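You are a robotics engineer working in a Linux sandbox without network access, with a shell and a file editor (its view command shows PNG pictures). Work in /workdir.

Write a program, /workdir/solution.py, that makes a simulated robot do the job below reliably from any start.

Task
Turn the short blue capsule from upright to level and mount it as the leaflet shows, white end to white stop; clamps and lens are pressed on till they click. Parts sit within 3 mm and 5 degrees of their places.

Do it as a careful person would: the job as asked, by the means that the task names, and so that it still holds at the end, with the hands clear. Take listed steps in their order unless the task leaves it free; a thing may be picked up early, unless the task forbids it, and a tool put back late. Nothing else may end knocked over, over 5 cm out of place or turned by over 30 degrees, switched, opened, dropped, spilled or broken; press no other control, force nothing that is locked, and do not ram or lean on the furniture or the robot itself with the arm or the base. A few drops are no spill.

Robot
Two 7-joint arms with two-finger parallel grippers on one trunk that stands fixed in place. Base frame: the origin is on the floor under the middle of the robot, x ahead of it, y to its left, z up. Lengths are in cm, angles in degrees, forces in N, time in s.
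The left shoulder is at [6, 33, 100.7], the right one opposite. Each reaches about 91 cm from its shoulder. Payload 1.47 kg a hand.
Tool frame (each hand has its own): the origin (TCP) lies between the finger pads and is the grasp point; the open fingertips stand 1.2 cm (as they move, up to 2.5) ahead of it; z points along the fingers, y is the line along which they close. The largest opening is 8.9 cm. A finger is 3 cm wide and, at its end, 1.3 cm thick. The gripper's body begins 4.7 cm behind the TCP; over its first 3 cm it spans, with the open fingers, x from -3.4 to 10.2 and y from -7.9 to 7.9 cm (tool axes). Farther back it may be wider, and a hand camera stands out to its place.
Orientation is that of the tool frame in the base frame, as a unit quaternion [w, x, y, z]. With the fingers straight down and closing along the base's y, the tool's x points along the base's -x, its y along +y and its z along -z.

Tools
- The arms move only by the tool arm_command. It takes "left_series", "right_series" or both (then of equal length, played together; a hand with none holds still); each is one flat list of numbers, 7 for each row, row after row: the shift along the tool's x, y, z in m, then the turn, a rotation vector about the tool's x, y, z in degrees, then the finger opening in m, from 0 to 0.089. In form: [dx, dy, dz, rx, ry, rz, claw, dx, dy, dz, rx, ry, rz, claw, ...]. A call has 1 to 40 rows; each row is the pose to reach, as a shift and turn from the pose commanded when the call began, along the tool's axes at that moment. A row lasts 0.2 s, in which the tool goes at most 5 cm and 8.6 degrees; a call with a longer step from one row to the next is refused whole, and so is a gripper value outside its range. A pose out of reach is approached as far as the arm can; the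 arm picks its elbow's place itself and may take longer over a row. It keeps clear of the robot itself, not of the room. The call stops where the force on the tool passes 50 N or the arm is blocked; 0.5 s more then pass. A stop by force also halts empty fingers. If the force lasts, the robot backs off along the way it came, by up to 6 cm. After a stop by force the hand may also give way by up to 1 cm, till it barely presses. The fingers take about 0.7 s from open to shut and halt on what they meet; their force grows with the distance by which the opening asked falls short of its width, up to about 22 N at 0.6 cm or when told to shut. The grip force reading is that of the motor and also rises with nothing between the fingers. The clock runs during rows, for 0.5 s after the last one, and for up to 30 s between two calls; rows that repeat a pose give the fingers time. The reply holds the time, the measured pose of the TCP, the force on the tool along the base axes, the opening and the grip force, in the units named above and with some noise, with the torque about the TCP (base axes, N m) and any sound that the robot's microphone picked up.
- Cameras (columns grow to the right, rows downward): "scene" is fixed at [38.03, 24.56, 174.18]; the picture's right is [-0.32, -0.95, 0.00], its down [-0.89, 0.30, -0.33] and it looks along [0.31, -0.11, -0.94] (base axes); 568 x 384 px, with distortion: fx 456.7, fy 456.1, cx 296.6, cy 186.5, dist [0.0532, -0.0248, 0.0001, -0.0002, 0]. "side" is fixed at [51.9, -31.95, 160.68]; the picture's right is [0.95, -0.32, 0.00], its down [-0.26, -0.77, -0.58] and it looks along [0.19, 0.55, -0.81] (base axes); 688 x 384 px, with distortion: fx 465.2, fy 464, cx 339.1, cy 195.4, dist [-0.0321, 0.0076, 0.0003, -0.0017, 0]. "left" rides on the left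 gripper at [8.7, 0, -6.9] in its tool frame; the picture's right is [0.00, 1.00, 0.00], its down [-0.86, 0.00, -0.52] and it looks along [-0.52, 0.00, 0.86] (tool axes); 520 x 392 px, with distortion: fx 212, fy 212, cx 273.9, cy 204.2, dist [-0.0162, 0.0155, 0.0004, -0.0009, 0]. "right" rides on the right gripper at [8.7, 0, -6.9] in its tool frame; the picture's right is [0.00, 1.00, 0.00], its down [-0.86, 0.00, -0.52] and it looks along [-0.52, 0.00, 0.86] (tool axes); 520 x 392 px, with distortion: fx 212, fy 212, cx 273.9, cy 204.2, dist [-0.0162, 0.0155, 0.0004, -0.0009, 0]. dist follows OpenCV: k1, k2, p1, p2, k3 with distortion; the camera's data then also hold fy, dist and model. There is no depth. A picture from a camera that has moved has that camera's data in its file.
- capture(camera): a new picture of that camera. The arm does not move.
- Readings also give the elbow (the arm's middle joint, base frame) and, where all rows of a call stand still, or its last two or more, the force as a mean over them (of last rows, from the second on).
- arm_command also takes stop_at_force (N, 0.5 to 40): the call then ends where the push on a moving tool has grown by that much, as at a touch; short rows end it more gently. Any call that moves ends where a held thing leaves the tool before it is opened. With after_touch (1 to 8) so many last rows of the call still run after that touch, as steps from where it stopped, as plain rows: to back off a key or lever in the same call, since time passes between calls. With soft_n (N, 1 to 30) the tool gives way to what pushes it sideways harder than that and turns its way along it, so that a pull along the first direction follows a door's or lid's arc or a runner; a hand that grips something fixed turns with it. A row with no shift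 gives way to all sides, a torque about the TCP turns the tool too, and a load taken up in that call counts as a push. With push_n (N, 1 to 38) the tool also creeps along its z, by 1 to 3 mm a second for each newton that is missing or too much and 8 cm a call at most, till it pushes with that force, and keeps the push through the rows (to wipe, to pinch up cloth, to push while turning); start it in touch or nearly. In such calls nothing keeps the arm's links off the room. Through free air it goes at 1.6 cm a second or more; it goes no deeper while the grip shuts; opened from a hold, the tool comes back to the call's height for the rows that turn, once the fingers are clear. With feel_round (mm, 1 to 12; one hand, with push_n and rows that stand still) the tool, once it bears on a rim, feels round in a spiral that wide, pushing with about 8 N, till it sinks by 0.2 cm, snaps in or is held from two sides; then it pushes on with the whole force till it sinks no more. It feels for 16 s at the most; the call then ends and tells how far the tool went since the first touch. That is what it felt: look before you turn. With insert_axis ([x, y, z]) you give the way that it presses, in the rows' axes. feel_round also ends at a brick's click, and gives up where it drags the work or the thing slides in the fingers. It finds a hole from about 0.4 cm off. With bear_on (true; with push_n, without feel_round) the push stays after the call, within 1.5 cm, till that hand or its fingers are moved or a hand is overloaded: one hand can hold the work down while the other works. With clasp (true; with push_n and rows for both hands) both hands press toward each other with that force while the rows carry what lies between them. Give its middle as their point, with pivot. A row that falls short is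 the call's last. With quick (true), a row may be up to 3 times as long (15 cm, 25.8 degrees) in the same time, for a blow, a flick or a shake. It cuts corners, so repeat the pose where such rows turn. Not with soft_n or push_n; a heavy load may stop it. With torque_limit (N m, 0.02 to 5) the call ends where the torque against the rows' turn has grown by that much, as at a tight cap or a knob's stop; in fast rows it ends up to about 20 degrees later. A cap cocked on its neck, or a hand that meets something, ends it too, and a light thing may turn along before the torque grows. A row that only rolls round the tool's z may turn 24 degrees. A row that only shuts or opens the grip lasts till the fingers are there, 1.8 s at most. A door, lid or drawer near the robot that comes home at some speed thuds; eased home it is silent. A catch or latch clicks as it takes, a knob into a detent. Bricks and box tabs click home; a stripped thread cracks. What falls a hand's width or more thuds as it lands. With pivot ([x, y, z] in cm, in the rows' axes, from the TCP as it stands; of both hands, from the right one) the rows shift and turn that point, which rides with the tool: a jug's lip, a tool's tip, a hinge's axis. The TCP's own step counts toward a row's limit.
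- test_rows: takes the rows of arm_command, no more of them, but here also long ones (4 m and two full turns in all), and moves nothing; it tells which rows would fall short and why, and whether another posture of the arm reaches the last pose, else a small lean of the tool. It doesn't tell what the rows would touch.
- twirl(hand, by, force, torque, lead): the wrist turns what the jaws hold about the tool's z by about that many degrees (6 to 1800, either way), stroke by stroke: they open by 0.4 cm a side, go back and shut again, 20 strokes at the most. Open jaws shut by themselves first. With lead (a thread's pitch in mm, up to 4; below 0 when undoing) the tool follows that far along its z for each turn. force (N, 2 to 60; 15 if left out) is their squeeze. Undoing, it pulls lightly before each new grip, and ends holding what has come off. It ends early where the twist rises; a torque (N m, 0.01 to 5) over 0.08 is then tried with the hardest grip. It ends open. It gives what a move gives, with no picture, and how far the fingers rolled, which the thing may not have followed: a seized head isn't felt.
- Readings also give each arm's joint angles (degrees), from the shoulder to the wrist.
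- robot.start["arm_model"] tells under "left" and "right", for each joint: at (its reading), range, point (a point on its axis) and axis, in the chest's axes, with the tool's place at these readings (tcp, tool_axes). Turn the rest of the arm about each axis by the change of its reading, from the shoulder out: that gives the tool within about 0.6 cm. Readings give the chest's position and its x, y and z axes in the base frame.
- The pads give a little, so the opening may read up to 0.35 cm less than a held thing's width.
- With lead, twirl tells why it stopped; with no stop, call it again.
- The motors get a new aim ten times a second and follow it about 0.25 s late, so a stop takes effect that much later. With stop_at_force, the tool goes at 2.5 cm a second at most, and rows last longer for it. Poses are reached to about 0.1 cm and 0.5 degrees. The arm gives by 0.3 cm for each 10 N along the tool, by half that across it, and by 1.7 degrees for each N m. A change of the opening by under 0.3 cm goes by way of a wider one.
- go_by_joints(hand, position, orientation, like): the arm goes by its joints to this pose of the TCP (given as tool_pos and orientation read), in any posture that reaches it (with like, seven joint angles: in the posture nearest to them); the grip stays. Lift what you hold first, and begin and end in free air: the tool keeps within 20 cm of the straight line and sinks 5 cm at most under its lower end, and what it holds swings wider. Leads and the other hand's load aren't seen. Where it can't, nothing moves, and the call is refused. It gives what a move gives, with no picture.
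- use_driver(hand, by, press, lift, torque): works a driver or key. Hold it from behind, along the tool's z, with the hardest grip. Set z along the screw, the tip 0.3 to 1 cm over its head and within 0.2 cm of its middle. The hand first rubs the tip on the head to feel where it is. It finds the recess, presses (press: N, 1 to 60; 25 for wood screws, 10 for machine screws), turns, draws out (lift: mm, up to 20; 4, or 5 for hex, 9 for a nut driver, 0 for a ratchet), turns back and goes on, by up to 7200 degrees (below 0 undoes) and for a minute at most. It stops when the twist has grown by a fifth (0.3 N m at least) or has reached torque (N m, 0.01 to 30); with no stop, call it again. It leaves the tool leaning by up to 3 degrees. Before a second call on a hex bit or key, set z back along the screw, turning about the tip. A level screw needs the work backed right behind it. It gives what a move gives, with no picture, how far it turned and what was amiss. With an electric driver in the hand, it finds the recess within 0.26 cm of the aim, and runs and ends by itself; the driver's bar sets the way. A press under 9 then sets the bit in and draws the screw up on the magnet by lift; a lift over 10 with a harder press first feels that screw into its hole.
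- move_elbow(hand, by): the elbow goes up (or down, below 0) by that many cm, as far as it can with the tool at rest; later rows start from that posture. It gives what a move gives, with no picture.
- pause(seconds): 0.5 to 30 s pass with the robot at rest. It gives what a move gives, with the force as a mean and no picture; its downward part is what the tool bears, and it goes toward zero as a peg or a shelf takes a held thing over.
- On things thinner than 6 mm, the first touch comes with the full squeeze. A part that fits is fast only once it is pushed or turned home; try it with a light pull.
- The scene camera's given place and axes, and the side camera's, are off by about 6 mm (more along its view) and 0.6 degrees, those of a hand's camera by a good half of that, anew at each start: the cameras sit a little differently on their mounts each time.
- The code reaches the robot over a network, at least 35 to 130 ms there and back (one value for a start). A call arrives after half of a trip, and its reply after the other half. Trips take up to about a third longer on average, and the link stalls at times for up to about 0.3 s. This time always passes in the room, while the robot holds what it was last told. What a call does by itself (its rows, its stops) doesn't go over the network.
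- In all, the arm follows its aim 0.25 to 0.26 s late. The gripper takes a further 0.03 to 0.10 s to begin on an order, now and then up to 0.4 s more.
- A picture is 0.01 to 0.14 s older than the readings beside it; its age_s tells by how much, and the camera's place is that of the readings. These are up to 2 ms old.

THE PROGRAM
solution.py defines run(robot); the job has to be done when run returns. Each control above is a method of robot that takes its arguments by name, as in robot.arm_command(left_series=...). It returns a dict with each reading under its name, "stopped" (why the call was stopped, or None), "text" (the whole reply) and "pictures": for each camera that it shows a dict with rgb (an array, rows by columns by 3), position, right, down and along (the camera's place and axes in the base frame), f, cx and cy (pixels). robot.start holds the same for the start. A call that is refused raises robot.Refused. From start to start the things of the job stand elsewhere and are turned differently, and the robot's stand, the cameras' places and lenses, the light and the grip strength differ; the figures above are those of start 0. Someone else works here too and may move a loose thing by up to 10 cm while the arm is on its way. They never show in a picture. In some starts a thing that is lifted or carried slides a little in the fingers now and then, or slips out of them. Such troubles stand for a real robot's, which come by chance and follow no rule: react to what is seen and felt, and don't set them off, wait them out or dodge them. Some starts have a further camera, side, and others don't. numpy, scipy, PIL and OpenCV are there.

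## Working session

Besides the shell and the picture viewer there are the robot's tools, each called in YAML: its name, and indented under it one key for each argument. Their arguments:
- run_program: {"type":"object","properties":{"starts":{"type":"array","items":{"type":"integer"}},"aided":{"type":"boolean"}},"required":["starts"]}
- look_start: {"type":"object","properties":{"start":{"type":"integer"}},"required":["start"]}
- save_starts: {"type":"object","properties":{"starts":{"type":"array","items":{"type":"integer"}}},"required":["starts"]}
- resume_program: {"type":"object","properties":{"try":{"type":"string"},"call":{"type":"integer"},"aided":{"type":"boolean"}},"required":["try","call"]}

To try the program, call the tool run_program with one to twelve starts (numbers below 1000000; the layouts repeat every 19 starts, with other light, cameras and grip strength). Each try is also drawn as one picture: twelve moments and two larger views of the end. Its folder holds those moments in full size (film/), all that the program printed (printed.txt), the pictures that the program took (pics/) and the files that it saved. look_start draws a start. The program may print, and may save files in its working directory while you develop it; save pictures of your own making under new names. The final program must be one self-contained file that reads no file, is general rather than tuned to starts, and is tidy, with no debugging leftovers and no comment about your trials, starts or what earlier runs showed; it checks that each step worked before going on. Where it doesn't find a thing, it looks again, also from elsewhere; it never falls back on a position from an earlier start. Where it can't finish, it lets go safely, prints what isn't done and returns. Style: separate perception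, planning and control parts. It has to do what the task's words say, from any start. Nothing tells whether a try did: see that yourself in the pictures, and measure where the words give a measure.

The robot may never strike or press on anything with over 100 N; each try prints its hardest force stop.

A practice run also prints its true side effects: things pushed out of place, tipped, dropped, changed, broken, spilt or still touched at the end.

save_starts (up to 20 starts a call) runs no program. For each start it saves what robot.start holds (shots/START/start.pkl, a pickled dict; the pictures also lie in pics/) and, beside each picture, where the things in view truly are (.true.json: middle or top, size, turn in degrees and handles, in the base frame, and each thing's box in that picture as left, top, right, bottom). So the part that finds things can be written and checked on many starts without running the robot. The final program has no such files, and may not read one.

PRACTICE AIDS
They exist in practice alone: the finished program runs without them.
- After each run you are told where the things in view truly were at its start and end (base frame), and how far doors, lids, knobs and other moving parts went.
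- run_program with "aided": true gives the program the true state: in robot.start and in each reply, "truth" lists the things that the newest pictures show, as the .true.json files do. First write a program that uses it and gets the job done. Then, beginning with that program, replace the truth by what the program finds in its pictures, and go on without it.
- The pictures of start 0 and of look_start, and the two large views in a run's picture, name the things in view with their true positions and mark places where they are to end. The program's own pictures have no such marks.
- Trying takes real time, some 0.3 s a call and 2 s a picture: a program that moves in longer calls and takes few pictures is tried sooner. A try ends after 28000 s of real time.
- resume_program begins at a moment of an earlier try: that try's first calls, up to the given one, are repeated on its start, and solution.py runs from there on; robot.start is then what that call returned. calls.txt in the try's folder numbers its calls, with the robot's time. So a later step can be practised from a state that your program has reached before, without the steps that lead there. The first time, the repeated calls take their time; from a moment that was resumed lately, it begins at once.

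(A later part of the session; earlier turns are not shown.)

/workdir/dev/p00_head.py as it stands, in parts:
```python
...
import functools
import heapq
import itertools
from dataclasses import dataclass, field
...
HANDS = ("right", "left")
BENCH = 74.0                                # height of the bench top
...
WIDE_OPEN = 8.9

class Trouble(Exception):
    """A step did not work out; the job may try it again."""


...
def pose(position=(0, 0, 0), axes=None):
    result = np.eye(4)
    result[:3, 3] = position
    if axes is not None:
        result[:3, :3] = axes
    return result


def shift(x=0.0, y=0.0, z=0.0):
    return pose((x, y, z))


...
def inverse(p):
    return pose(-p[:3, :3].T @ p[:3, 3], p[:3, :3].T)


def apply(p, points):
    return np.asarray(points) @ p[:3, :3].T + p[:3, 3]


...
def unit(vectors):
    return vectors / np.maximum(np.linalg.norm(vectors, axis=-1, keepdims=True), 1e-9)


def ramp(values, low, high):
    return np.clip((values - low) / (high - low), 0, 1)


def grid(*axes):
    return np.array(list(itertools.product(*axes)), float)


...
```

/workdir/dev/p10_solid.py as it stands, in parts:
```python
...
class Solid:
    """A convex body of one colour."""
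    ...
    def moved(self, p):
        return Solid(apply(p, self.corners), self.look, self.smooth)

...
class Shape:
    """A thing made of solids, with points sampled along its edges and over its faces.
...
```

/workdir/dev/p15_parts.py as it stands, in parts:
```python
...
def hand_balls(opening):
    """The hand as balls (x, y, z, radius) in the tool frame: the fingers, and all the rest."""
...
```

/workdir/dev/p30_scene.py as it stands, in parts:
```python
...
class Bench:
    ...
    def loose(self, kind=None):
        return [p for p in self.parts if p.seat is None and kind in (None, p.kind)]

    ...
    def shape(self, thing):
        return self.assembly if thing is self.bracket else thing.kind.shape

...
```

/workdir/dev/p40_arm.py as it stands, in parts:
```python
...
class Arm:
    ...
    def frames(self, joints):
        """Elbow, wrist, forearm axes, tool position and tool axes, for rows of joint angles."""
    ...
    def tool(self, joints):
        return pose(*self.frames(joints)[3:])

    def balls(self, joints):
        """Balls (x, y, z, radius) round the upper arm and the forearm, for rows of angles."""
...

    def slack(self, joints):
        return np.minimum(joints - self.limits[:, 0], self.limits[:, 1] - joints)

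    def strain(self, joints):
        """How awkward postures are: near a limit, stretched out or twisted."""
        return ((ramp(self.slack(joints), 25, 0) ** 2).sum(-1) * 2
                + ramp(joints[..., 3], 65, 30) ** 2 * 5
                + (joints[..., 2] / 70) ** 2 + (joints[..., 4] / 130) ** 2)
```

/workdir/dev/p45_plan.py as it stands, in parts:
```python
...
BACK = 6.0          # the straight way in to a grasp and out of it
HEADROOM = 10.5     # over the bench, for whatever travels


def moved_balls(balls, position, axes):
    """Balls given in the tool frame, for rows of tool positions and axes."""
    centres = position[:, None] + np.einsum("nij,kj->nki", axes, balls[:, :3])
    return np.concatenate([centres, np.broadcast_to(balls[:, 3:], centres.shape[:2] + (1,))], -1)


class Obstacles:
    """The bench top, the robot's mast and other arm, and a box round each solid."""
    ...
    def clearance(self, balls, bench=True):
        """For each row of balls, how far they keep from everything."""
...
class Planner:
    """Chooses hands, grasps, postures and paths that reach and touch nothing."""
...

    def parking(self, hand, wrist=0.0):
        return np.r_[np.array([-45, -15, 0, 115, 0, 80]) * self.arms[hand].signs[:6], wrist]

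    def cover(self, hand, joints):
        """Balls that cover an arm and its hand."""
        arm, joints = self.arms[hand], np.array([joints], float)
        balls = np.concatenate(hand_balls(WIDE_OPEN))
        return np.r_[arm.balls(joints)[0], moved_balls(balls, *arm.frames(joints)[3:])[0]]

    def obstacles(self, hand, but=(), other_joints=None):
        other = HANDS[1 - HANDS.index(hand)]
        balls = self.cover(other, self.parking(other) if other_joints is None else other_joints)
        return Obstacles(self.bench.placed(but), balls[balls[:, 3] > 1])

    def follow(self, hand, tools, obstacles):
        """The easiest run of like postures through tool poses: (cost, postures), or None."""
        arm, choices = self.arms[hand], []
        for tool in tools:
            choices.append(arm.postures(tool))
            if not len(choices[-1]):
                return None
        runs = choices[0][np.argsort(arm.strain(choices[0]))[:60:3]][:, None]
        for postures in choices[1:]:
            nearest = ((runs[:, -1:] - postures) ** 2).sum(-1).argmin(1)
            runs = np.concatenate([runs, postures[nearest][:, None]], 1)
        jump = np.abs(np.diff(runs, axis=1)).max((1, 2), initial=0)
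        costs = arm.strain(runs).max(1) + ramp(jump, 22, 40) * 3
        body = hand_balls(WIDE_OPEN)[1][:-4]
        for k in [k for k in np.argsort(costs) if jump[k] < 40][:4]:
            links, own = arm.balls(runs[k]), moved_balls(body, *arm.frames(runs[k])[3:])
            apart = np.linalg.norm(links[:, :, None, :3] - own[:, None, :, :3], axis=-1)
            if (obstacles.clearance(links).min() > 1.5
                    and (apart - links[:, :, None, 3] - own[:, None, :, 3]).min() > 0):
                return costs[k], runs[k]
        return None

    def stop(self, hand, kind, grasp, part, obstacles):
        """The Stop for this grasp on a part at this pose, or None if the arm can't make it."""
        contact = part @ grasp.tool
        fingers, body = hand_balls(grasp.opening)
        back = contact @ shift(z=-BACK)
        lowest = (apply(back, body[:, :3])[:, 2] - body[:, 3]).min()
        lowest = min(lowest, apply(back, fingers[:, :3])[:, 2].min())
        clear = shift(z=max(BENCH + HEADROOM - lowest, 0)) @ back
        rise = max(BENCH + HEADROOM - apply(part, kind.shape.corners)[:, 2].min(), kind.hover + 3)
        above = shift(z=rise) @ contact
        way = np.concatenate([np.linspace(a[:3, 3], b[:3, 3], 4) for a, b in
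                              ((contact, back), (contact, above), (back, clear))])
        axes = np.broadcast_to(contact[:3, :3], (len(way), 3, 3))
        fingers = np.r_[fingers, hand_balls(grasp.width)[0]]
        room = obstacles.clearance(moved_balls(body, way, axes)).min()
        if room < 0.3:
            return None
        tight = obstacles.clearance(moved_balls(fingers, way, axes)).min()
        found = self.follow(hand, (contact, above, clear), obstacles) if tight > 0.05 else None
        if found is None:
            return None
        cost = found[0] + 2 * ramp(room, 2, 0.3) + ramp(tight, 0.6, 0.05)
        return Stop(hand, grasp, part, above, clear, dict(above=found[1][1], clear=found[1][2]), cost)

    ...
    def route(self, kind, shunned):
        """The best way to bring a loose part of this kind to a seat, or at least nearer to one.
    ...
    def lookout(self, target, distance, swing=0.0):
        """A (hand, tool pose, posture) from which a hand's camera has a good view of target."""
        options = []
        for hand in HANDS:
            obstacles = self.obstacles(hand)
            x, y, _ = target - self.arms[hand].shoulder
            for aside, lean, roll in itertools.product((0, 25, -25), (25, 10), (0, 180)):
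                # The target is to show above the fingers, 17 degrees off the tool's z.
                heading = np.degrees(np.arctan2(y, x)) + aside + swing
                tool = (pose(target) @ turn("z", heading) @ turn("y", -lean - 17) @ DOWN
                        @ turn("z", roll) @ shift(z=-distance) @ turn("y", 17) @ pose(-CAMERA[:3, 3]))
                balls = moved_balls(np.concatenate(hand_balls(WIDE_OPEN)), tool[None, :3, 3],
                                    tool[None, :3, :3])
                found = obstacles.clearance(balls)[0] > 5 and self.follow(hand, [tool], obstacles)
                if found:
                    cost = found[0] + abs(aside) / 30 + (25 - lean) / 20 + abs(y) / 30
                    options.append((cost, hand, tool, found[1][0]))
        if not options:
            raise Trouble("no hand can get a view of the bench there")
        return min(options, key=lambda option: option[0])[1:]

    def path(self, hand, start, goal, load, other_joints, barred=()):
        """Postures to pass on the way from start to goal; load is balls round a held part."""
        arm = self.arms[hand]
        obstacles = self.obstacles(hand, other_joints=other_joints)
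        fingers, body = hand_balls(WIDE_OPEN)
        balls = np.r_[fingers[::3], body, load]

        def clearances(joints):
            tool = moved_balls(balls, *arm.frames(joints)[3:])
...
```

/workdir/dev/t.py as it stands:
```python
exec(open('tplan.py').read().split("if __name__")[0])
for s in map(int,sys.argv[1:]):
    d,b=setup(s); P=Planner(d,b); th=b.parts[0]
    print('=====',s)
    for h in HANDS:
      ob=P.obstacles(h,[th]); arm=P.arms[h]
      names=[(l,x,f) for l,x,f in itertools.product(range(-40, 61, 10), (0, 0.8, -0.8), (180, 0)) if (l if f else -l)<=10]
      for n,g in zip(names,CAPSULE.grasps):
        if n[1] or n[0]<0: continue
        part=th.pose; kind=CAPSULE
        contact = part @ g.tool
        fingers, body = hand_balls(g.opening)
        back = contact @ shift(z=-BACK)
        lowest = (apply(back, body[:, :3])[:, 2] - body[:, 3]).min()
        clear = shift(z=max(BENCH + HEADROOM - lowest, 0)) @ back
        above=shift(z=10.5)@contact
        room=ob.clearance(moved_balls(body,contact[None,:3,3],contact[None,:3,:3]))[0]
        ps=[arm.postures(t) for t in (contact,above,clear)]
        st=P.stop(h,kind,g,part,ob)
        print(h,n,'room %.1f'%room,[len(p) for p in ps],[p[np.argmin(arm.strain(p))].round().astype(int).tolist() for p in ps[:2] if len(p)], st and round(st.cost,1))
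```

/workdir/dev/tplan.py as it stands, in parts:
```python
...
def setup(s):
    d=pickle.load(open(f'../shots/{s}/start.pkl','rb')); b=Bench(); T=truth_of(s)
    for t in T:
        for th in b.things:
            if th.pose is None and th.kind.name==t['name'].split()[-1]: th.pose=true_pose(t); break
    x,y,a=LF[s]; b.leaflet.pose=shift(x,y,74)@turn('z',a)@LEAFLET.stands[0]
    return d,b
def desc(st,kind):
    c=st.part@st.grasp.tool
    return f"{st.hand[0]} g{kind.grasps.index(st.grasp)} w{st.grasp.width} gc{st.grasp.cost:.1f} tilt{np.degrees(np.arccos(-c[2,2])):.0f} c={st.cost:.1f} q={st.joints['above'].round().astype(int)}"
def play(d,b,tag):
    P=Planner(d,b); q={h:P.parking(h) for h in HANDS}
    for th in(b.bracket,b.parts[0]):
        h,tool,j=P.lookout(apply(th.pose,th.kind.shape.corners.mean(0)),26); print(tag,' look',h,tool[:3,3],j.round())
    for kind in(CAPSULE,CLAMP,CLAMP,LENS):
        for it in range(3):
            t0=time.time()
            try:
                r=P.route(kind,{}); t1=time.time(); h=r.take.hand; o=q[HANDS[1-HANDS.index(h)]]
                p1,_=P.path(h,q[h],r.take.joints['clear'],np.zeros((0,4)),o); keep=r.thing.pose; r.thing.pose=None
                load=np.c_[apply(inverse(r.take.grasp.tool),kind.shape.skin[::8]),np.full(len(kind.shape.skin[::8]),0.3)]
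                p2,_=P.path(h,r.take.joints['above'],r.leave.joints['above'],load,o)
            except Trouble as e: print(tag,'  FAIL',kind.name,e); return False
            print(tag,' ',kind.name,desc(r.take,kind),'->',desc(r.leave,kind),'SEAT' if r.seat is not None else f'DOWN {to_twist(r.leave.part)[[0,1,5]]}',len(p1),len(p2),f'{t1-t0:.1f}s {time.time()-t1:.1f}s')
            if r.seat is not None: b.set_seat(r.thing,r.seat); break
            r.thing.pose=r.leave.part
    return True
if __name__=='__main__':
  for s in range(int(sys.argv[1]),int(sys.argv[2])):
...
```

```bash
cd /workdir/dev; export OMP_NUM_THREADS=1 OPENBLAS_NUM_THREADS=1; python - <<'E'
s=open('p40_arm.py').read()
s=s.replace('''    def slack(self, joints):''','''    def track(self, joints, tool):
        """Rows of postures, changed as little as a nearby tool pose needs; and what they miss by."""
        nudges = np.r_[np.zeros((1, 7)), np.eye(7) * 0.01]
        for _ in range(4):
            position, axes = self.frames(joints[:, None] + nudges)[3:]
            twist = np.cross(axes, tool[:3, :3], axis=-2).sum(-1) * 15
            errors = np.concatenate([tool[:3, 3] - position, twist], -1)
            slopes = (errors[:, :1] - errors[:, 1:]) / 0.01
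            steps = np.linalg.solve(slopes.swapaxes(1, 2) @ slopes + np.eye(6) * 1e-3,
                                    errors[:, 0, :, None])
            joints = joints + np.clip(slopes @ steps, -15, 15)[..., 0]
        return joints, np.linalg.norm(errors[:, 0], axis=1)

    def slack(self, joints):''')
open('p40_arm.py','w').write(s)
s=open('p45_plan.py').read()
a=s.index('    def follow(');b=s.index('    def stop(')
s=s[:a]+'''    def follow(self, hand, tool, further, obstacles):
        """The easiest posture for a tool pose, and on from it to further ones: (cost, postures).

        None if the arm has no such postures that touch nothing.
        """
        arm, body = self.arms[hand], hand_balls(WIDE_OPEN)[1][:-4]
        postures = arm.postures(tool)
        postures = postures[np.argsort(arm.strain(postures))[:75:5]]
        if not len(postures):
            return None
        tracks = [arm.track(postures, other) for other in further]
        runs = np.stack([postures] + [joints for joints, _ in tracks], 1)
        every = runs.reshape(-1, 7)
        links, own = arm.balls(every), moved_balls(body, *arm.frames(every)[3:])
        apart = np.linalg.norm(links[:, :, None, :3] - own[:, None, :, :3], axis=-1)
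        good = (apart - links[:, :, None, 3] - own[:, None, :, 3]).min((1, 2)) > 0
        good &= (obstacles.clearance(links) > 1.5) & (arm.slack(every).min(1) > 3)
        good = np.all([*good.reshape(runs.shape[:2]).T, *(miss < 0.3 for _, miss in tracks)], 0)
        swing = np.abs(runs - runs[:, :1]).max((1, 2))
        costs = np.where(good, arm.strain(runs).max(1) + ramp(swing, 22, 45) * 3, np.inf)
        return (costs.min(), runs[costs.argmin()]) if good.any() else None

'''+s[b:]
s=s.replace("self.follow(hand, (contact, above, clear), obstacles)","self.follow(hand, contact, (above, clear), obstacles)").replace("self.follow(hand, [tool], obstacles)","self.follow(hand, tool, (), obstacles)")
open('p45_plan.py','w').write(s)
E
python t.py 0 3 | awk '{print $1,$2,$3,$4,$5,$6,$NF}'; (python tplan.py 0 10 > o1.txt 2>&1 &  python tplan.py 10 19 > o2.txt 2>&1; wait); cat o1.txt o2.txt | grep -E 'capsule|FAIL|Error'
```

```text
===== 0     0
right (0, 0, 180) room 1.7 2.7
right (0, 0, 0) room -3.5 None
right (10, 0, 180) room 3.6 None
right (10, 0, 0) room -1.9 None
right (20, 0, 0) room 0.0 None
right (30, 0, 0) room 2.2 0.4
right (40, 0, 0) room 4.3 None
right (50, 0, 0) room 3.4 None
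right (60, 0, 0) room 2.2 None
left (0, 0, 180) room 1.7 1.3
left (0, 0, 0) room -3.5 None
left (10, 0, 180) room 3.6 0.7
left (10, 0, 0) room -1.9 None
left (20, 0, 0) room 0.0 None
left (30, 0, 0) room 2.2 0.7
left (40, 0, 0) room 4.3 0.4
left (50, 0, 0) room 6.6 0.2
left (60, 0, 0) room 8.8 0.1
===== 3     3
right (0, 0, 180) room 1.7 4.1
right (0, 0, 0) room -3.5 None
right (10, 0, 180) room 3.6 None
right (10, 0, 0) room -1.9 None
right (20, 0, 0) room 0.0 None
right (30, 0, 0) room 2.2 2.3
right (40, 0, 0) room 4.3 1.8
right (50, 0, 0) room 6.6 None
right (60, 0, 0) room 8.8 0.3
left (0, 0, 180) room 1.7 2.2
left (0, 0, 0) room -3.5 None
left (10, 0, 180) room 3.6 4.2
left (10, 0, 0) room -1.9 None
left (20, 0, 0) room 0.0 None
left (30, 0, 0) room 2.2 1.6
left (40, 0, 0) room 4.3 2.6
left (50, 0, 0) room 6.6 0.6
left (60, 0, 0) room 8.8 2.9
0   FAIL capsule the left arm has no free path
1   capsule r g30 w5.6 gc0.6 tilt60 c=0.4 q=[-27  28  31 125  24 -33 151] -> r g30 w5.6 gc0.6 tilt30 c=0.1 q=[ 31  31  -9  99 -32  34  71] SEAT 2 2 1.3s 0.1s
1   FAIL clamp the right arm has no free path
2   capsule l g30 w5.6 gc0.6 tilt60 c=0.3 q=[ 63  42 -15  81 -64  51 -72] -> l g30 w5.6 gc0.6 tilt30 c=0.1 q=[ 13  36   8  86  31  56 -97] SEAT 1 2 1.7s 0.1s
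3   FAIL capsule the right arm has no free path
4   capsule r g30 w5.6 gc0.6 tilt60 c=0.5 q=[   5   20  -31  136  -54  -48 -147] -> r g30 w5.6 gc0.6 tilt30 c=0.1 q=[ 10  34   6  91  33  46 -86] SEAT 2 2 1.3s 0.1s
5   capsule r g30 w5.6 gc0.6 tilt60 c=0.3 q=[  17   28  -23  120  -48  -38 -142] -> r g30 w5.6 gc0.6 tilt30 c=0.1 q=[ 16  27   8 103  36  40 -85] SEAT 2 1 1.5s 0.1s
6   capsule r g30 w5.6 gc0.6 tilt60 c=0.2 q=[  22   33  -23  113  -27  -28 -149] -> r g30 w5.6 gc0.6 tilt30 c=0.5 q=[ 22  44 -21  70   1  95 153] DOWN [ 59.24 -30.    30.  ] 2 1 1.4s 0.1s
6   capsule r g9 w5.6 gc0.1 tilt10 c=0.3 q=[  1  13   1 120   7  39 -34] -> r g9 w5.6 gc0.1 tilt10 c=0.0 q=[ 21  46   3  67   6  60 -51] SEAT 1 1 1.4s 0.1s
6   FAIL clamp the right arm has no free path
7   capsule r g30 w5.6 gc0.6 tilt60 c=0.9 q=[  44   20  -48  141  -37  -45 -148] -> r g30 w5.6 gc0.6 tilt30 c=0.1 q=[ 18  49   5  65  29  60 -87] SEAT 2 2 1.3s 0.1s
8   capsule r g30 w5.6 gc0.6 tilt60 c=0.3 q=[  9  34   8 105  68 -37 132] -> r g30 w5.6 gc0.6 tilt30 c=0.1 q=[ 25  34  -9  95 -21  25  45] SEAT 2 1 1.4s 0.1s
9   capsule r g15 w5.6 gc0.0 tilt90 c=2.8 q=[-79  47  74 139 148  46 154] -> r g15 w5.6 gc0.0 tilt0 c=1.6 q=[ 18  58  -2  45   1  77 -10] SEAT 2 2 1.2s 0.2s
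10   capsule l g34 w5.6 gc1.4 tilt50 c=0.2 q=[ 59  49  -9  65 -48  43 -98] -> l g34 w5.6 gc1.4 tilt40 c=0.9 q=[ 46  60   7  58   5  23 -16] DOWN [ 59.24 -33.   120.  ] 2 1 1.6s 0.1s
10   capsule r g15 w5.6 gc0.0 tilt0 c=0.3 q=[   0   18    0  110    0   52 -120] -> r g15 w5.6 gc0.0 tilt0 c=0.0 q=[ 22  46   1  66  -1  68 -22] SEAT 1 1 1.6s 0.1s
11   FAIL capsule the right arm has no free path
12   FAIL capsule the right arm has no free path
13   capsule r g30 w5.6 gc0.6 tilt60 c=0.4 q=[ -7  27  30 123  63 -50 138] -> r g30 w5.6 gc0.6 tilt30 c=0.1 q=[  8  24   9 107  36  37 -84] SEAT 2 2 1.4s 0.2s
14   FAIL capsule the left arm has no free path
15   capsule l g30 w5.6 gc0.6 tilt60 c=0.8 q=[ 56  56   7  56 -72  65 -78] -> l g30 w5.6 gc0.6 tilt30 c=0.1 q=[ 37  35  -8  93 -25  29  53] SEAT 2 1 1.5s 0.1s
16   capsule l g31 w5.6 gc1.0 tilt60 c=0.4 q=[ 60  51   8  63 -72  68 -75] -> l g31 w5.6 gc1.0 tilt30 c=0.1 q=[ 49  44  -9  74 -27  60  93] SEAT 1 1 1.7s 0.1s
17   FAIL capsule the left arm has no free path
18   capsule r g30 w5.6 gc0.6 tilt60 c=0.6 q=[   1   22  -23  129  -73  -54 -143] -> r g30 w5.6 gc0.6 tilt30 c=0.9 q=[ 27  47 -26  68   6  97 153] DOWN [ 59.24 -27.    30.  ] 2 1 1.4s 0.1s
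18   capsule r g9 w5.6 gc0.1 tilt10 c=0.3 q=[  5  13   0 120   7  38 -30] -> r g9 w5.6 gc0.1 tilt10 c=0.0 q=[ 27  48   0  65   3  58 -17] SEAT 1 1 1.5s 0.1s
```

```bash
cd /workdir/dev; export OMP_NUM_THREADS=1 OPENBLAS_NUM_THREADS=1; python - <<'E'
s=open('p45_plan.py').read()
s=s.replace('''    def parking(self, hand, wrist=0.0):
        return np.r_[np.array([-45, -15, 0, 115, 0, 80]) * self.arms[hand].signs[:6], wrist]

''','').replace("self.parking(other) if other_joints is None else other_joints","PARKED if other_joints is None else other_joints")
s=s.replace('''HEADROOM = 10.5     # over the bench, for whatever travels
''','''HEADROOM = 10.5     # over the bench, for whatever travels
PARKED = np.array([-45.0, -15, 0, 115, 0, 80, 0])     # either arm, swung out of the way
''')
open('p45_plan.py','w').write(s)
s=open('tplan.py').read()
s=s.replace("P.parking(h)","PARKED")
open('tplan.py','w').write(s)
exec(open('tplan.py').read().split("if __name__")[0])
d,b=setup(0);P=Planner(d,b)
for h in HANDS: print(P.arms[h].tool(PARKED)[:3,3])
E
(python tplan.py 0 10 > o1.txt 2>&1 &  python tplan.py 10 19 > o2.txt 2>&1; wait); cat o1.txt o2.txt | grep -E 'capsule|FAIL|Error'
```

```text
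[ 34.4  -61.4  107.37]
[ 34.4   61.4  107.37]
0   FAIL capsule the left arm has no free path
1   capsule r g30 w5.6 gc0.6 tilt60 c=0.4 q=[-27  28  31 125  24 -33 151] -> r g30 w5.6 gc0.6 tilt30 c=0.1 q=[ 31  31  -9  99 -32  34  71] SEAT 2 2 1.4s 0.1s
2   capsule l g30 w5.6 gc0.6 tilt60 c=0.3 q=[ 63  42 -15  81 -64  51 -72] -> l g30 w5.6 gc0.6 tilt30 c=0.1 q=[ 13  36   8  86  31  56 -97] SEAT 2 2 1.9s 0.2s
3   FAIL capsule the right arm has no free path
4   capsule r g30 w5.6 gc0.6 tilt60 c=0.5 q=[   5   20  -31  136  -54  -48 -147] -> r g30 w5.6 gc0.6 tilt30 c=0.1 q=[ 10  34   6  91  33  46 -86] SEAT 2 2 1.7s 0.1s
5   capsule r g30 w5.6 gc0.6 tilt60 c=0.3 q=[  17   28  -23  120  -48  -38 -142] -> r g30 w5.6 gc0.6 tilt30 c=0.1 q=[ 16  27   8 103  36  40 -85] SEAT 2 1 2.2s 0.1s
6   capsule r g30 w5.6 gc0.6 tilt60 c=0.2 q=[  22   33  -23  113  -27  -28 -149] -> r g30 w5.6 gc0.6 tilt30 c=0.5 q=[ 22  44 -21  70   1  95 153] DOWN [ 59.24 -30.    30.  ] 2 1 1.9s 0.1s
6   capsule r g9 w5.6 gc0.1 tilt10 c=0.3 q=[  1  13   1 120   7  39 -34] -> r g9 w5.6 gc0.1 tilt10 c=0.0 q=[ 21  46   3  67   6  60 -51] SEAT 1 1 1.8s 0.1s
7   capsule r g30 w5.6 gc0.6 tilt60 c=0.9 q=[  44   20  -48  141  -37  -45 -148] -> r g30 w5.6 gc0.6 tilt30 c=0.1 q=[ 18  49   5  65  29  60 -87] SEAT 2 2 1.8s 0.1s
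8   capsule r g30 w5.6 gc0.6 tilt60 c=0.3 q=[  9  34   8 105  68 -37 132] -> r g30 w5.6 gc0.6 tilt30 c=0.1 q=[ 25  34  -9  95 -21  25  45] SEAT 2 1 1.5s 0.1s
9   capsule r g15 w5.6 gc0.0 tilt90 c=2.8 q=[-79  47  74 139 148  46 154] -> r g15 w5.6 gc0.0 tilt0 c=1.6 q=[ 18  58  -2  45   1  77 -10] SEAT 2 2 1.2s 0.1s
10   FAIL capsule the right arm has no free path
11   capsule r g17 w5.6 gc0.4 tilt90 c=0.7 q=[  28   37   -3  103 -110   72  144] -> r g17 w5.6 gc0.4 tilt0 c=0.3 q=[27 31 -1 91  1 59 26] DOWN [59.24 -6.    0.  ] 2 1 1.6s 0.1s
11   capsule l g15 w5.6 gc0.0 tilt0 c=0.3 q=[37 43  0 70  0 67 36] -> l g15 w5.6 gc0.0 tilt0 c=0.0 q=[16 41  1 73 -1 65  0] SEAT 1 1 2.0s 0.1s
12   FAIL capsule the right arm has no free path
13   capsule r g30 w5.6 gc0.6 tilt60 c=0.4 q=[ -7  27  30 123  63 -50 138] -> r g30 w5.6 gc0.6 tilt30 c=0.1 q=[  8  24   9 107  36  37 -84] SEAT 2 2 1.8s 0.2s
14   FAIL capsule the left arm has no free path
15   FAIL capsule the left arm has no free path
16   FAIL capsule the left arm has no free path
17   FAIL capsule the left arm has no free path
18   capsule r g30 w5.6 gc0.6 tilt60 c=0.6 q=[   1   22  -23  129  -73  -54 -143] -> r g30 w5.6 gc0.6 tilt30 c=0.9 q=[ 27  47 -26  68   6  97 153] DOWN [ 59.24 -27.    30.  ] 2 1 1.9s 0.1s
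18   capsule r g9 w5.6 gc0.1 tilt10 c=0.3 q=[  5  13   0 120   7  38 -30] -> r g9 w5.6 gc0.1 tilt10 c=0.0 q=[ 27  48   0  65   3  58 -17] SEAT 1 1 2.2s 0.1s
```

```bash
cd /workdir/dev; export OMP_NUM_THREADS=1 OPENBLAS_NUM_THREADS=1; cat > t.py <<'E'
exec(open('tplan.py').read().split("if __name__")[0])
for s in map(int,sys.argv[1:]):
    d,b=setup(s); P=Planner(d,b); th=b.parts[0]; kind=CAPSULE
    r=P.route(kind,{}); h=r.take.hand; arm=P.arms[h]
    print('=====',s,desc(r.take,kind),'->',desc(r.leave,kind))
    fingers, body = hand_balls(WIDE_OPEN)
    def prof(a,bb,load):
        ob=P.obstacles(h); J=np.linspace(a,bb,12); fr=arm.frames(J)[3:]
        for n,bl in(('fing',moved_balls(fingers,*fr)),('body',moved_balls(body,*fr)),('arm',arm.balls(J)),('load',moved_balls(load,*fr) if len(load) else None)):
            if bl is not None: print('  ',n,ob.clearance(bl).round(1))
        print('   z',fr[0][:,2].round())
    try: P.path(h,PARKED,r.take.joints['clear'],np.zeros((0,4)),PARKED)
    except Trouble: print('leg1'); prof(PARKED,r.take.joints['clear'],[])
    th.pose=None
    load=np.c_[apply(inverse(r.take.grasp.tool),kind.shape.skin[::8]),np.full(len(kind.shape.skin[::8]),0.3)]
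    try: P.path(h,r.take.joints['above'],r.leave.joints['above'],load,PARKED)
    except Trouble: print('leg2'); prof(r.take.joints['above'],r.leave.joints['above'],load)
E
python t.py 0 3 10 12 14 15
```

```text
===== 0 l g21 w5.6 gc0.6 tilt80 c=0.7 q=[  57   32   -6  106 -106   59  140] -> l g21 w5.6 gc0.6 tilt10 c=0.0 q=[ 18  43   0  72   6  56 143]
leg1
   fing [32.1 28.9 26.2 23.9 22.2 17.5 13.7 12.7 11.7 11.6  0.9  3.5]
   body [35.5 32.1 29.1 26.6 22.1 17.7 15.4 13.5 14.1  7.  -0.5  7. ]
   arm [16.2 17.8 18.8 18.9 18.8 18.4 17.6 15.9 13.7 11.   7.9  4.4]
   z [107. 105. 103. 102. 100.  99.  98.  97.  96.  94.  92.  90.]
===== 3 r g15 w5.6 gc0.0 tilt90 c=4.1 q=[-89  79  76 159 166  72 106] -> r g15 w5.6 gc0.0 tilt0 c=0.8 q=[ 20  54  -1  51   1  75 -12]
leg1
   fing [32.1 22.3 15.6 12.2  7.9  4.4  1.8  0.3  0.3  0.8  1.7  3.6]
   body [35.2 25.7 16.7  8.8  3.8  2.2  3.6  1.8  1.8  3.8  5.3  7. ]
   arm [16.2 18.8 19.8 20.8 19.5 13.7  9.5  7.   6.   6.6  8.3 10. ]
   z [107.  99.  92.  89.  87.  87.  87.  88.  89.  90.  90.  91.]
===== 10 r g19 w5.6 gc0.4 tilt90 c=5.1 q=[  86   32  -66  142 -153   57 -164] -> r g19 w5.6 gc0.4 tilt0 c=0.0 q=[ 21  44   2  70  -1  67 -22]
leg1
   fing [32.1 26.5 22.6 20.6 19.2 17.1 15.6 14.8 14.3 10.4  2.5  3.6]
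   body [35.5 29.9 25.8 20.5 16.5 14.5 13.  12.2 10.3  6.6  4.4  7. ]
   arm [16.2 18.2 19.  19.1 19.  18.7 17.6 15.4 12.7  9.5  6.2  3.3]
   z [107. 103.  99.  97.  96.  95.  95.  95.  94.  94.  93.  91.]
===== 12 r g15 w5.6 gc0.0 tilt90 c=2.5 q=[ -17   14   49  148 -127   86  156] -> r g15 w5.6 gc0.0 tilt0 c=0.3 q=[13 51  2 56 -2 72 64]
leg1
   fing [32.1 26.8 22.8 20.  18.2 17.2 16.8 16.6 14.6  6.9 -0.5  3.6]
   body [35.5 29.9 25.4 21.9 19.5 15.7 10.5  8.   6.2  2.4  0.4  7. ]
   arm [16.2 16.9 17.5 17.9 18.2 18.5 16.6 13.8 13.1 14.5 17.4 15.4]
   z [107. 103. 100.  98.  97.  97.  96.  95.  95.  94.  93.  91.]
===== 14 l g15 w5.6 gc0.0 tilt90 c=1.4 q=[  44   51   27   87 -124   83  132] -> l g15 w5.6 gc0.0 tilt0 c=0.7 q=[28 54  1 52 -1 74 10]
leg1
   fing [32.1 28.6 25.9 23.8 22.2 21.1 16.8 13.4 12.5 13.7  2.7  3.6]
   body [35.5 31.8 28.6 26.1 24.  20.8 16.3 13.8 13.7  9.3 -0.3  7. ]
   arm [16.2 18.1 18.9 19.  18.8 18.5 17.9 16.8 15.1 13.1 10.6  7.5]
   z [107. 105. 103. 102. 101. 100.  99.  98.  97.  95.  93.  91.]
===== 15 l g30 w5.6 gc0.6 tilt60 c=0.8 q=[ 56  56   7  56 -72  65 -78] -> l g30 w5.6 gc0.6 tilt30 c=0.1 q=[ 37  35  -8  93 -25  29  53]
leg1
   fing [32.1 30.7 29.4 28.  26.6 24.8 19.6 16.7 14.9 14.1  2.8  3. ]
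   body [35.5 34.1 32.6 31.1 29.6 23.6 20.  18.8 15.8  6.9  3.6  6.5]
   arm [16.2 18.4 19.  19.1 18.9 18.4 17.7 16.1 13.9 11.3  7.9  4.1]
   z [107. 107. 106. 105. 104. 103. 101. 100.  98.  96.  94.  91.]
```

```bash
cd /workdir/dev; export OMP_NUM_THREADS=1 OPENBLAS_NUM_THREADS=1; python - <<'E'
s=open('p45_plan.py').read()
s=s.replace('''        lowest = (apply(back, body[:, :3])[:, 2] - body[:, 3]).min()
        lowest = min(lowest, apply(back, fingers[:, :3])[:, 2].min())
        clear = shift(z=max(BENCH + HEADROOM - lowest, 0)) @ back
        rise = max(BENCH + HEADROOM - apply(part, kind.shape.corners)[:, 2].min(), kind.hover + 3)
        above = shift(z=rise) @ contact
''','''        balls, heights = np.r_[fingers, body], apply(part, kind.shape.corners)[:, 2]
        lowest = (apply(back, balls[:, :3])[:, 2] - balls[:, 3]).min()
        clear = shift(z=max(max(BENCH + HEADROOM, heights.max() + 2) - lowest, 0)) @ back
        above = shift(z=max(BENCH + HEADROOM - heights.min(), kind.hover + 3)) @ contact
''')
s=s.replace("ramp(swing, 22, 45) * 3","ramp(swing, 30, 60) * 3")
a=s.index('    def path(')
s=s[:a]+'''    def path(self, hand, start, goal, load, other_joints):
        """Paths from start to goal, the best first, each as the postures to pass on the way.

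        Load is balls round a held part. Loose parts get a wide berth: they may be moved.
        """
        arm = self.arms[hand]
        obstacles = self.obstacles(hand, other_joints=other_joints, berth=9)
        fingers, body = hand_balls(WIDE_OPEN)
        balls = np.r_[fingers[::3], body, load]

        def clearances(joints):
            tool = moved_balls(balls, *arm.frames(joints)[3:])
            return obstacles.clearance(np.concatenate([tool, arm.balls(joints)], 1))

        nodes = [np.array(start, float), np.array(goal, float)]
        ends = clearances(np.array(nodes))
        for joints in nodes[:2]:
            raised, tool = joints, arm.tool(joints)
            inward = unit((arm.shoulder - tool[:3, 3]) * (1, 1, 0))
            for rise in (8, 18):
                raised = arm.track(raised[None], pose(inward * rise / 2 + (0, 0, rise)) @ tool)[0][0]
                nodes.append(raised)
            nodes.append(np.r_[joints[0] + joints[2], -20, 0, 100, 0, 80, joints[6]])
        nodes[2:] = [node for node in nodes[2:] if arm.slack(node).min() > 2]

        @functools.lru_cache(maxsize=None)
        def length(a, b):
            """Of the leg between two nodes; it counts more the closer it comes to things."""
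            steps = int(np.abs(nodes[b] - nodes[a]).max() / 4) + 3
            room, part = clearances(np.linspace(nodes[a], nodes[b], steps)), np.linspace(0, 1, steps)
            wanted = np.minimum(ends[0] - 0.5 + 6 * part if a == 0 else 4, 4)
            wanted = np.minimum(ends[1] - 0.5 + 6 * (1 - part) if b == 1 else 4, wanted)
            short = max((wanted - room).max(), 0)
            if (room < np.minimum(wanted, 1.5)).any():
                return np.inf
            return 30 + np.linalg.norm(nodes[b] - nodes[a]) + 150 * short

        ways = [(0, *between, 1) for count in range(4)
                for between in itertools.permutations(range(2, len(nodes)), count)]
        lengths = [sum(map(length, way, way[1:])) for way in ways]
        return [[nodes[k] for k in ways[n][1:]] for n in np.argsort(lengths) if lengths[n] < np.inf]
'''
s=s.replace('''    def obstacles(self, hand, but=(), other_joints=None):
        other = HANDS[1 - HANDS.index(hand)]
        balls = self.cover(other, PARKED if other_joints is None else other_joints)
        return Obstacles(self.bench.placed(but), balls[balls[:, 3] > 1])
''','''    def obstacles(self, hand, but=(), other_joints=PARKED, berth=0):
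        balls, placed = self.cover(other_hand(hand), other_joints), self.bench.placed(but)
        for part in self.bench.loose() if berth else ():
            if part.pose is not None:
                corners = apply(part.pose, part.kind.shape.corners)
                spans = zip(corners.min(0) - (berth, berth, 0), corners.max(0) + (berth, berth, 0))
                placed.append((Shape([Solid(grid(*spans))], grain=10), np.eye(4)))
        return Obstacles(placed, balls[balls[:, 3] > 1])
''')
open('p45_plan.py','w').write(s)
s=open('p00_head.py').read()
s=s.replace('''class Trouble''','''def other_hand(hand):
    return HANDS[1 - HANDS.index(hand)]


class Trouble''').replace("import heapq\n","")
open('p00_head.py','w').write(s)
s=open('tplan.py').read()
s=s.replace("p1,_=P.path(h,q[h],r.take.joints['clear'],np.zeros((0,4)),o);","p1=P.path(h,q[h],r.take.joints['clear'],np.zeros((0,4)),o);").replace("p2,_=P.path(h,r.take.joints['above'],r.leave.joints['above'],load,o)","p2=P.path(h,r.take.joints['above'],r.leave.joints['above'],load,o)\n                if not p1 or not p2: raise Trouble(f'path {len(p1)} {len(p2)} '+desc(r.take,kind)+desc(r.leave,kind))\n                p1,p2=p1[0],p2[0]")
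open('tplan.py','w').write(s)
E
(python tplan.py 0 10 > o1.txt 2>&1 &  python tplan.py 10 19 > o2.txt 2>&1; wait); cat o1.txt o2.txt | grep -E 'capsule|FAIL|Error'
```

```text
0   capsule l g21 w5.6 gc0.6 tilt80 c=0.7 q=[  57   32   -6  106 -106   59  140] -> l g21 w5.6 gc0.6 tilt10 c=0.0 q=[ 18  43   0  72   6  56 143] SEAT 2 2 2.2s 0.6s
1   capsule r g21 w5.6 gc0.6 tilt80 c=1.0 q=[ 42  60 -60 124  -4 -63  51] -> r g21 w5.6 gc0.6 tilt10 c=0.0 q=[  21   38   -1   81   -8   54 -131] SEAT 3 2 2.0s 0.8s
2   capsule l g30 w5.6 gc0.6 tilt60 c=0.3 q=[ 63  42 -15  81 -64  51 -72] -> l g30 w5.6 gc0.6 tilt30 c=0.1 q=[ 13  36   8  86  31  56 -97] SEAT 1 2 2.5s 0.7s
3   capsule r g39 w5.6 gc2.2 tilt30 c=0.3 q=[  19   -9  -14  143  -21   16 -154] -> r g39 w5.6 gc2.2 tilt60 c=1.4 q=[ 28  35  -8  97 -50  82 135] DOWN [ 59.24 -33.    90.  ] 1 1 2.5s 0.9s
3   capsule r g9 w5.6 gc0.1 tilt10 c=0.3 q=[  -5   18    2  110   12   53 -101] -> r g9 w5.6 gc0.1 tilt10 c=0.0 q=[ 19  42   0  74   2  54 -14] SEAT 1 1 2.6s 0.5s
4   FAIL capsule path 0 20 r g21 w5.6 gc0.6 tilt80 c=1.5 q=[-84  73  75 146  -9 -47 -70]r g21 w5.6 gc0.6 tilt10 c=0.0 q=[ 19  39   1  78  10  58 116]
5   capsule r g31 w5.6 gc1.0 tilt60 c=0.4 q=[  16   26  -22  120  -49  -37 -142] -> r g31 w5.6 gc1.0 tilt30 c=0.1 q=[ 17  26   5 104  37  40 -86] SEAT 1 1 2.7s 0.6s
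6   capsule r g30 w5.6 gc0.6 tilt60 c=0.4 q=[  22   33  -23  113  -27  -28 -149] -> r g30 w5.6 gc0.6 tilt30 c=0.5 q=[ 22  44 -21  70   1  95 153] DOWN [ 59.24 -30.    30.  ] 1 1 2.6s 0.7s
6   capsule r g9 w5.6 gc0.1 tilt10 c=0.3 q=[  1  13   1 120   7  39 -34] -> r g9 w5.6 gc0.1 tilt10 c=0.0 q=[ 21  46   3  67   6  60 -51] SEAT 1 1 2.4s 0.4s
7   FAIL capsule path 0 55 r g30 w5.6 gc0.6 tilt60 c=2.5 q=[  66   55  -83  134  -46  -67 -110]r g30 w5.6 gc0.6 tilt30 c=0.1 q=[ 18  49   5  65  29  60 -87]
8   capsule r g30 w5.6 gc0.6 tilt60 c=0.5 q=[  9  34   8 105  68 -37 132] -> r g30 w5.6 gc0.6 tilt30 c=0.1 q=[ 25  34  -9  95 -21  25  45] SEAT 1 1 2.2s 0.6s
9   FAIL capsule path 0 36 r g15 w5.6 gc0.0 tilt90 c=4.1 q=[-85  76  80 135 153  31 124]r g15 w5.6 gc0.0 tilt0 c=1.6 q=[ 18  58  -2  45   1  77 -10]
10   capsule l g34 w5.6 gc1.4 tilt50 c=0.2 q=[ 59  49  -9  65 -48  43 -98] -> l g34 w5.6 gc1.4 tilt40 c=0.9 q=[ 46  60   7  58   5  23 -16] DOWN [ 59.24 -33.   120.  ] 1 1 2.4s 0.7s
10   capsule r g15 w5.6 gc0.0 tilt0 c=0.3 q=[   0   18    0  110    0   52 -120] -> r g15 w5.6 gc0.0 tilt0 c=0.0 q=[ 22  46   1  66  -1  68 -22] SEAT 1 1 2.6s 0.5s
11   capsule r g17 w5.6 gc0.4 tilt90 c=0.7 q=[  28   37   -3  103 -110   72  144] -> r g17 w5.6 gc0.4 tilt0 c=0.3 q=[27 31 -1 91  1 59 26] DOWN [59.24 -6.    0.  ] 1 1 2.3s 0.4s
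11   capsule l g15 w5.6 gc0.0 tilt0 c=0.3 q=[37 43  0 70  0 67 36] -> l g15 w5.6 gc0.0 tilt0 c=0.0 q=[16 41  1 73 -1 65  0] SEAT 1 1 3.1s 0.6s
12   capsule l g36 w5.6 gc1.6 tilt40 c=0.1 q=[  58   38   -9   83  -30   27 -127] -> l g36 w5.6 gc1.6 tilt50 c=0.7 q=[ 42  60  14  66   3   6 -19] DOWN [ 59.24 -33.   120.  ] 1 1 2.8s 0.8s
12   capsule r g9 w5.6 gc0.1 tilt10 c=0.3 q=[  -5   22    2  104    9   60 -128] -> r g9 w5.6 gc0.1 tilt10 c=0.0 q=[20 46 -4 67 -7 63 69] SEAT 1 1 3.1s 0.8s
13   capsule r g31 w5.6 gc1.0 tilt60 c=0.5 q=[  6  23  15 124  65 -44 141] -> r g31 w5.6 gc1.0 tilt30 c=0.1 q=[  9  24   7 108  38  38 -86] SEAT 1 2 2.4s 0.8s
14   capsule l g15 w5.6 gc0.0 tilt90 c=1.4 q=[  44   51   27   87 -124   83  132] -> l g15 w5.6 gc0.0 tilt0 c=0.7 q=[28 54  1 52 -1 74 10] SEAT 2 2 2.4s 0.8s
15   capsule l g30 w5.6 gc0.6 tilt60 c=0.8 q=[ 56  56   7  56 -72  65 -78] -> l g30 w5.6 gc0.6 tilt30 c=0.1 q=[ 37  35  -8  93 -25  29  53] SEAT 2 1 2.4s 0.8s
16   capsule l g31 w5.6 gc1.0 tilt60 c=0.4 q=[ 60  51   8  63 -72  68 -75] -> l g31 w5.6 gc1.0 tilt30 c=0.1 q=[ 49  44  -9  74 -27  60  93] SEAT 1 1 2.8s 0.9s
17   capsule l g30 w5.6 gc0.6 tilt60 c=0.4 q=[ 51  39  13  83 -72  77 -61] -> l g30 w5.6 gc0.6 tilt30 c=0.4 q=[ -19   43   21   72    0   93 -151] DOWN [59.24 33.   30.  ] 1 2 4.8s 0.7s
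17   capsule l g6 w5.6 gc0.2 tilt20 c=0.3 q=[  5   9  -3 128 -22  28  51] -> l g6 w5.6 gc0.2 tilt20 c=0.0 q=[ 24  49   3  66  13  50 -46] SEAT 1 2 2.8s 0.5s
18   capsule r g31 w5.6 gc1.0 tilt60 c=0.6 q=[  -2   21  -20  129  -75  -52 -142] -> r g31 w5.6 gc1.0 tilt30 c=1.6 q=[ 26  49 -26  64   7  98 153] DOWN [ 59.24 -27.    30.  ] 1 1 2.2s 0.4s
18   capsule r g9 w5.6 gc0.1 tilt10 c=0.3 q=[  5  13   0 120   7  38 -30] -> r g9 w5.6 gc0.1 tilt10 c=0.0 q=[ 27  48   0  65   3  58 -17] SEAT 1 1 2.2s 0.4s
```

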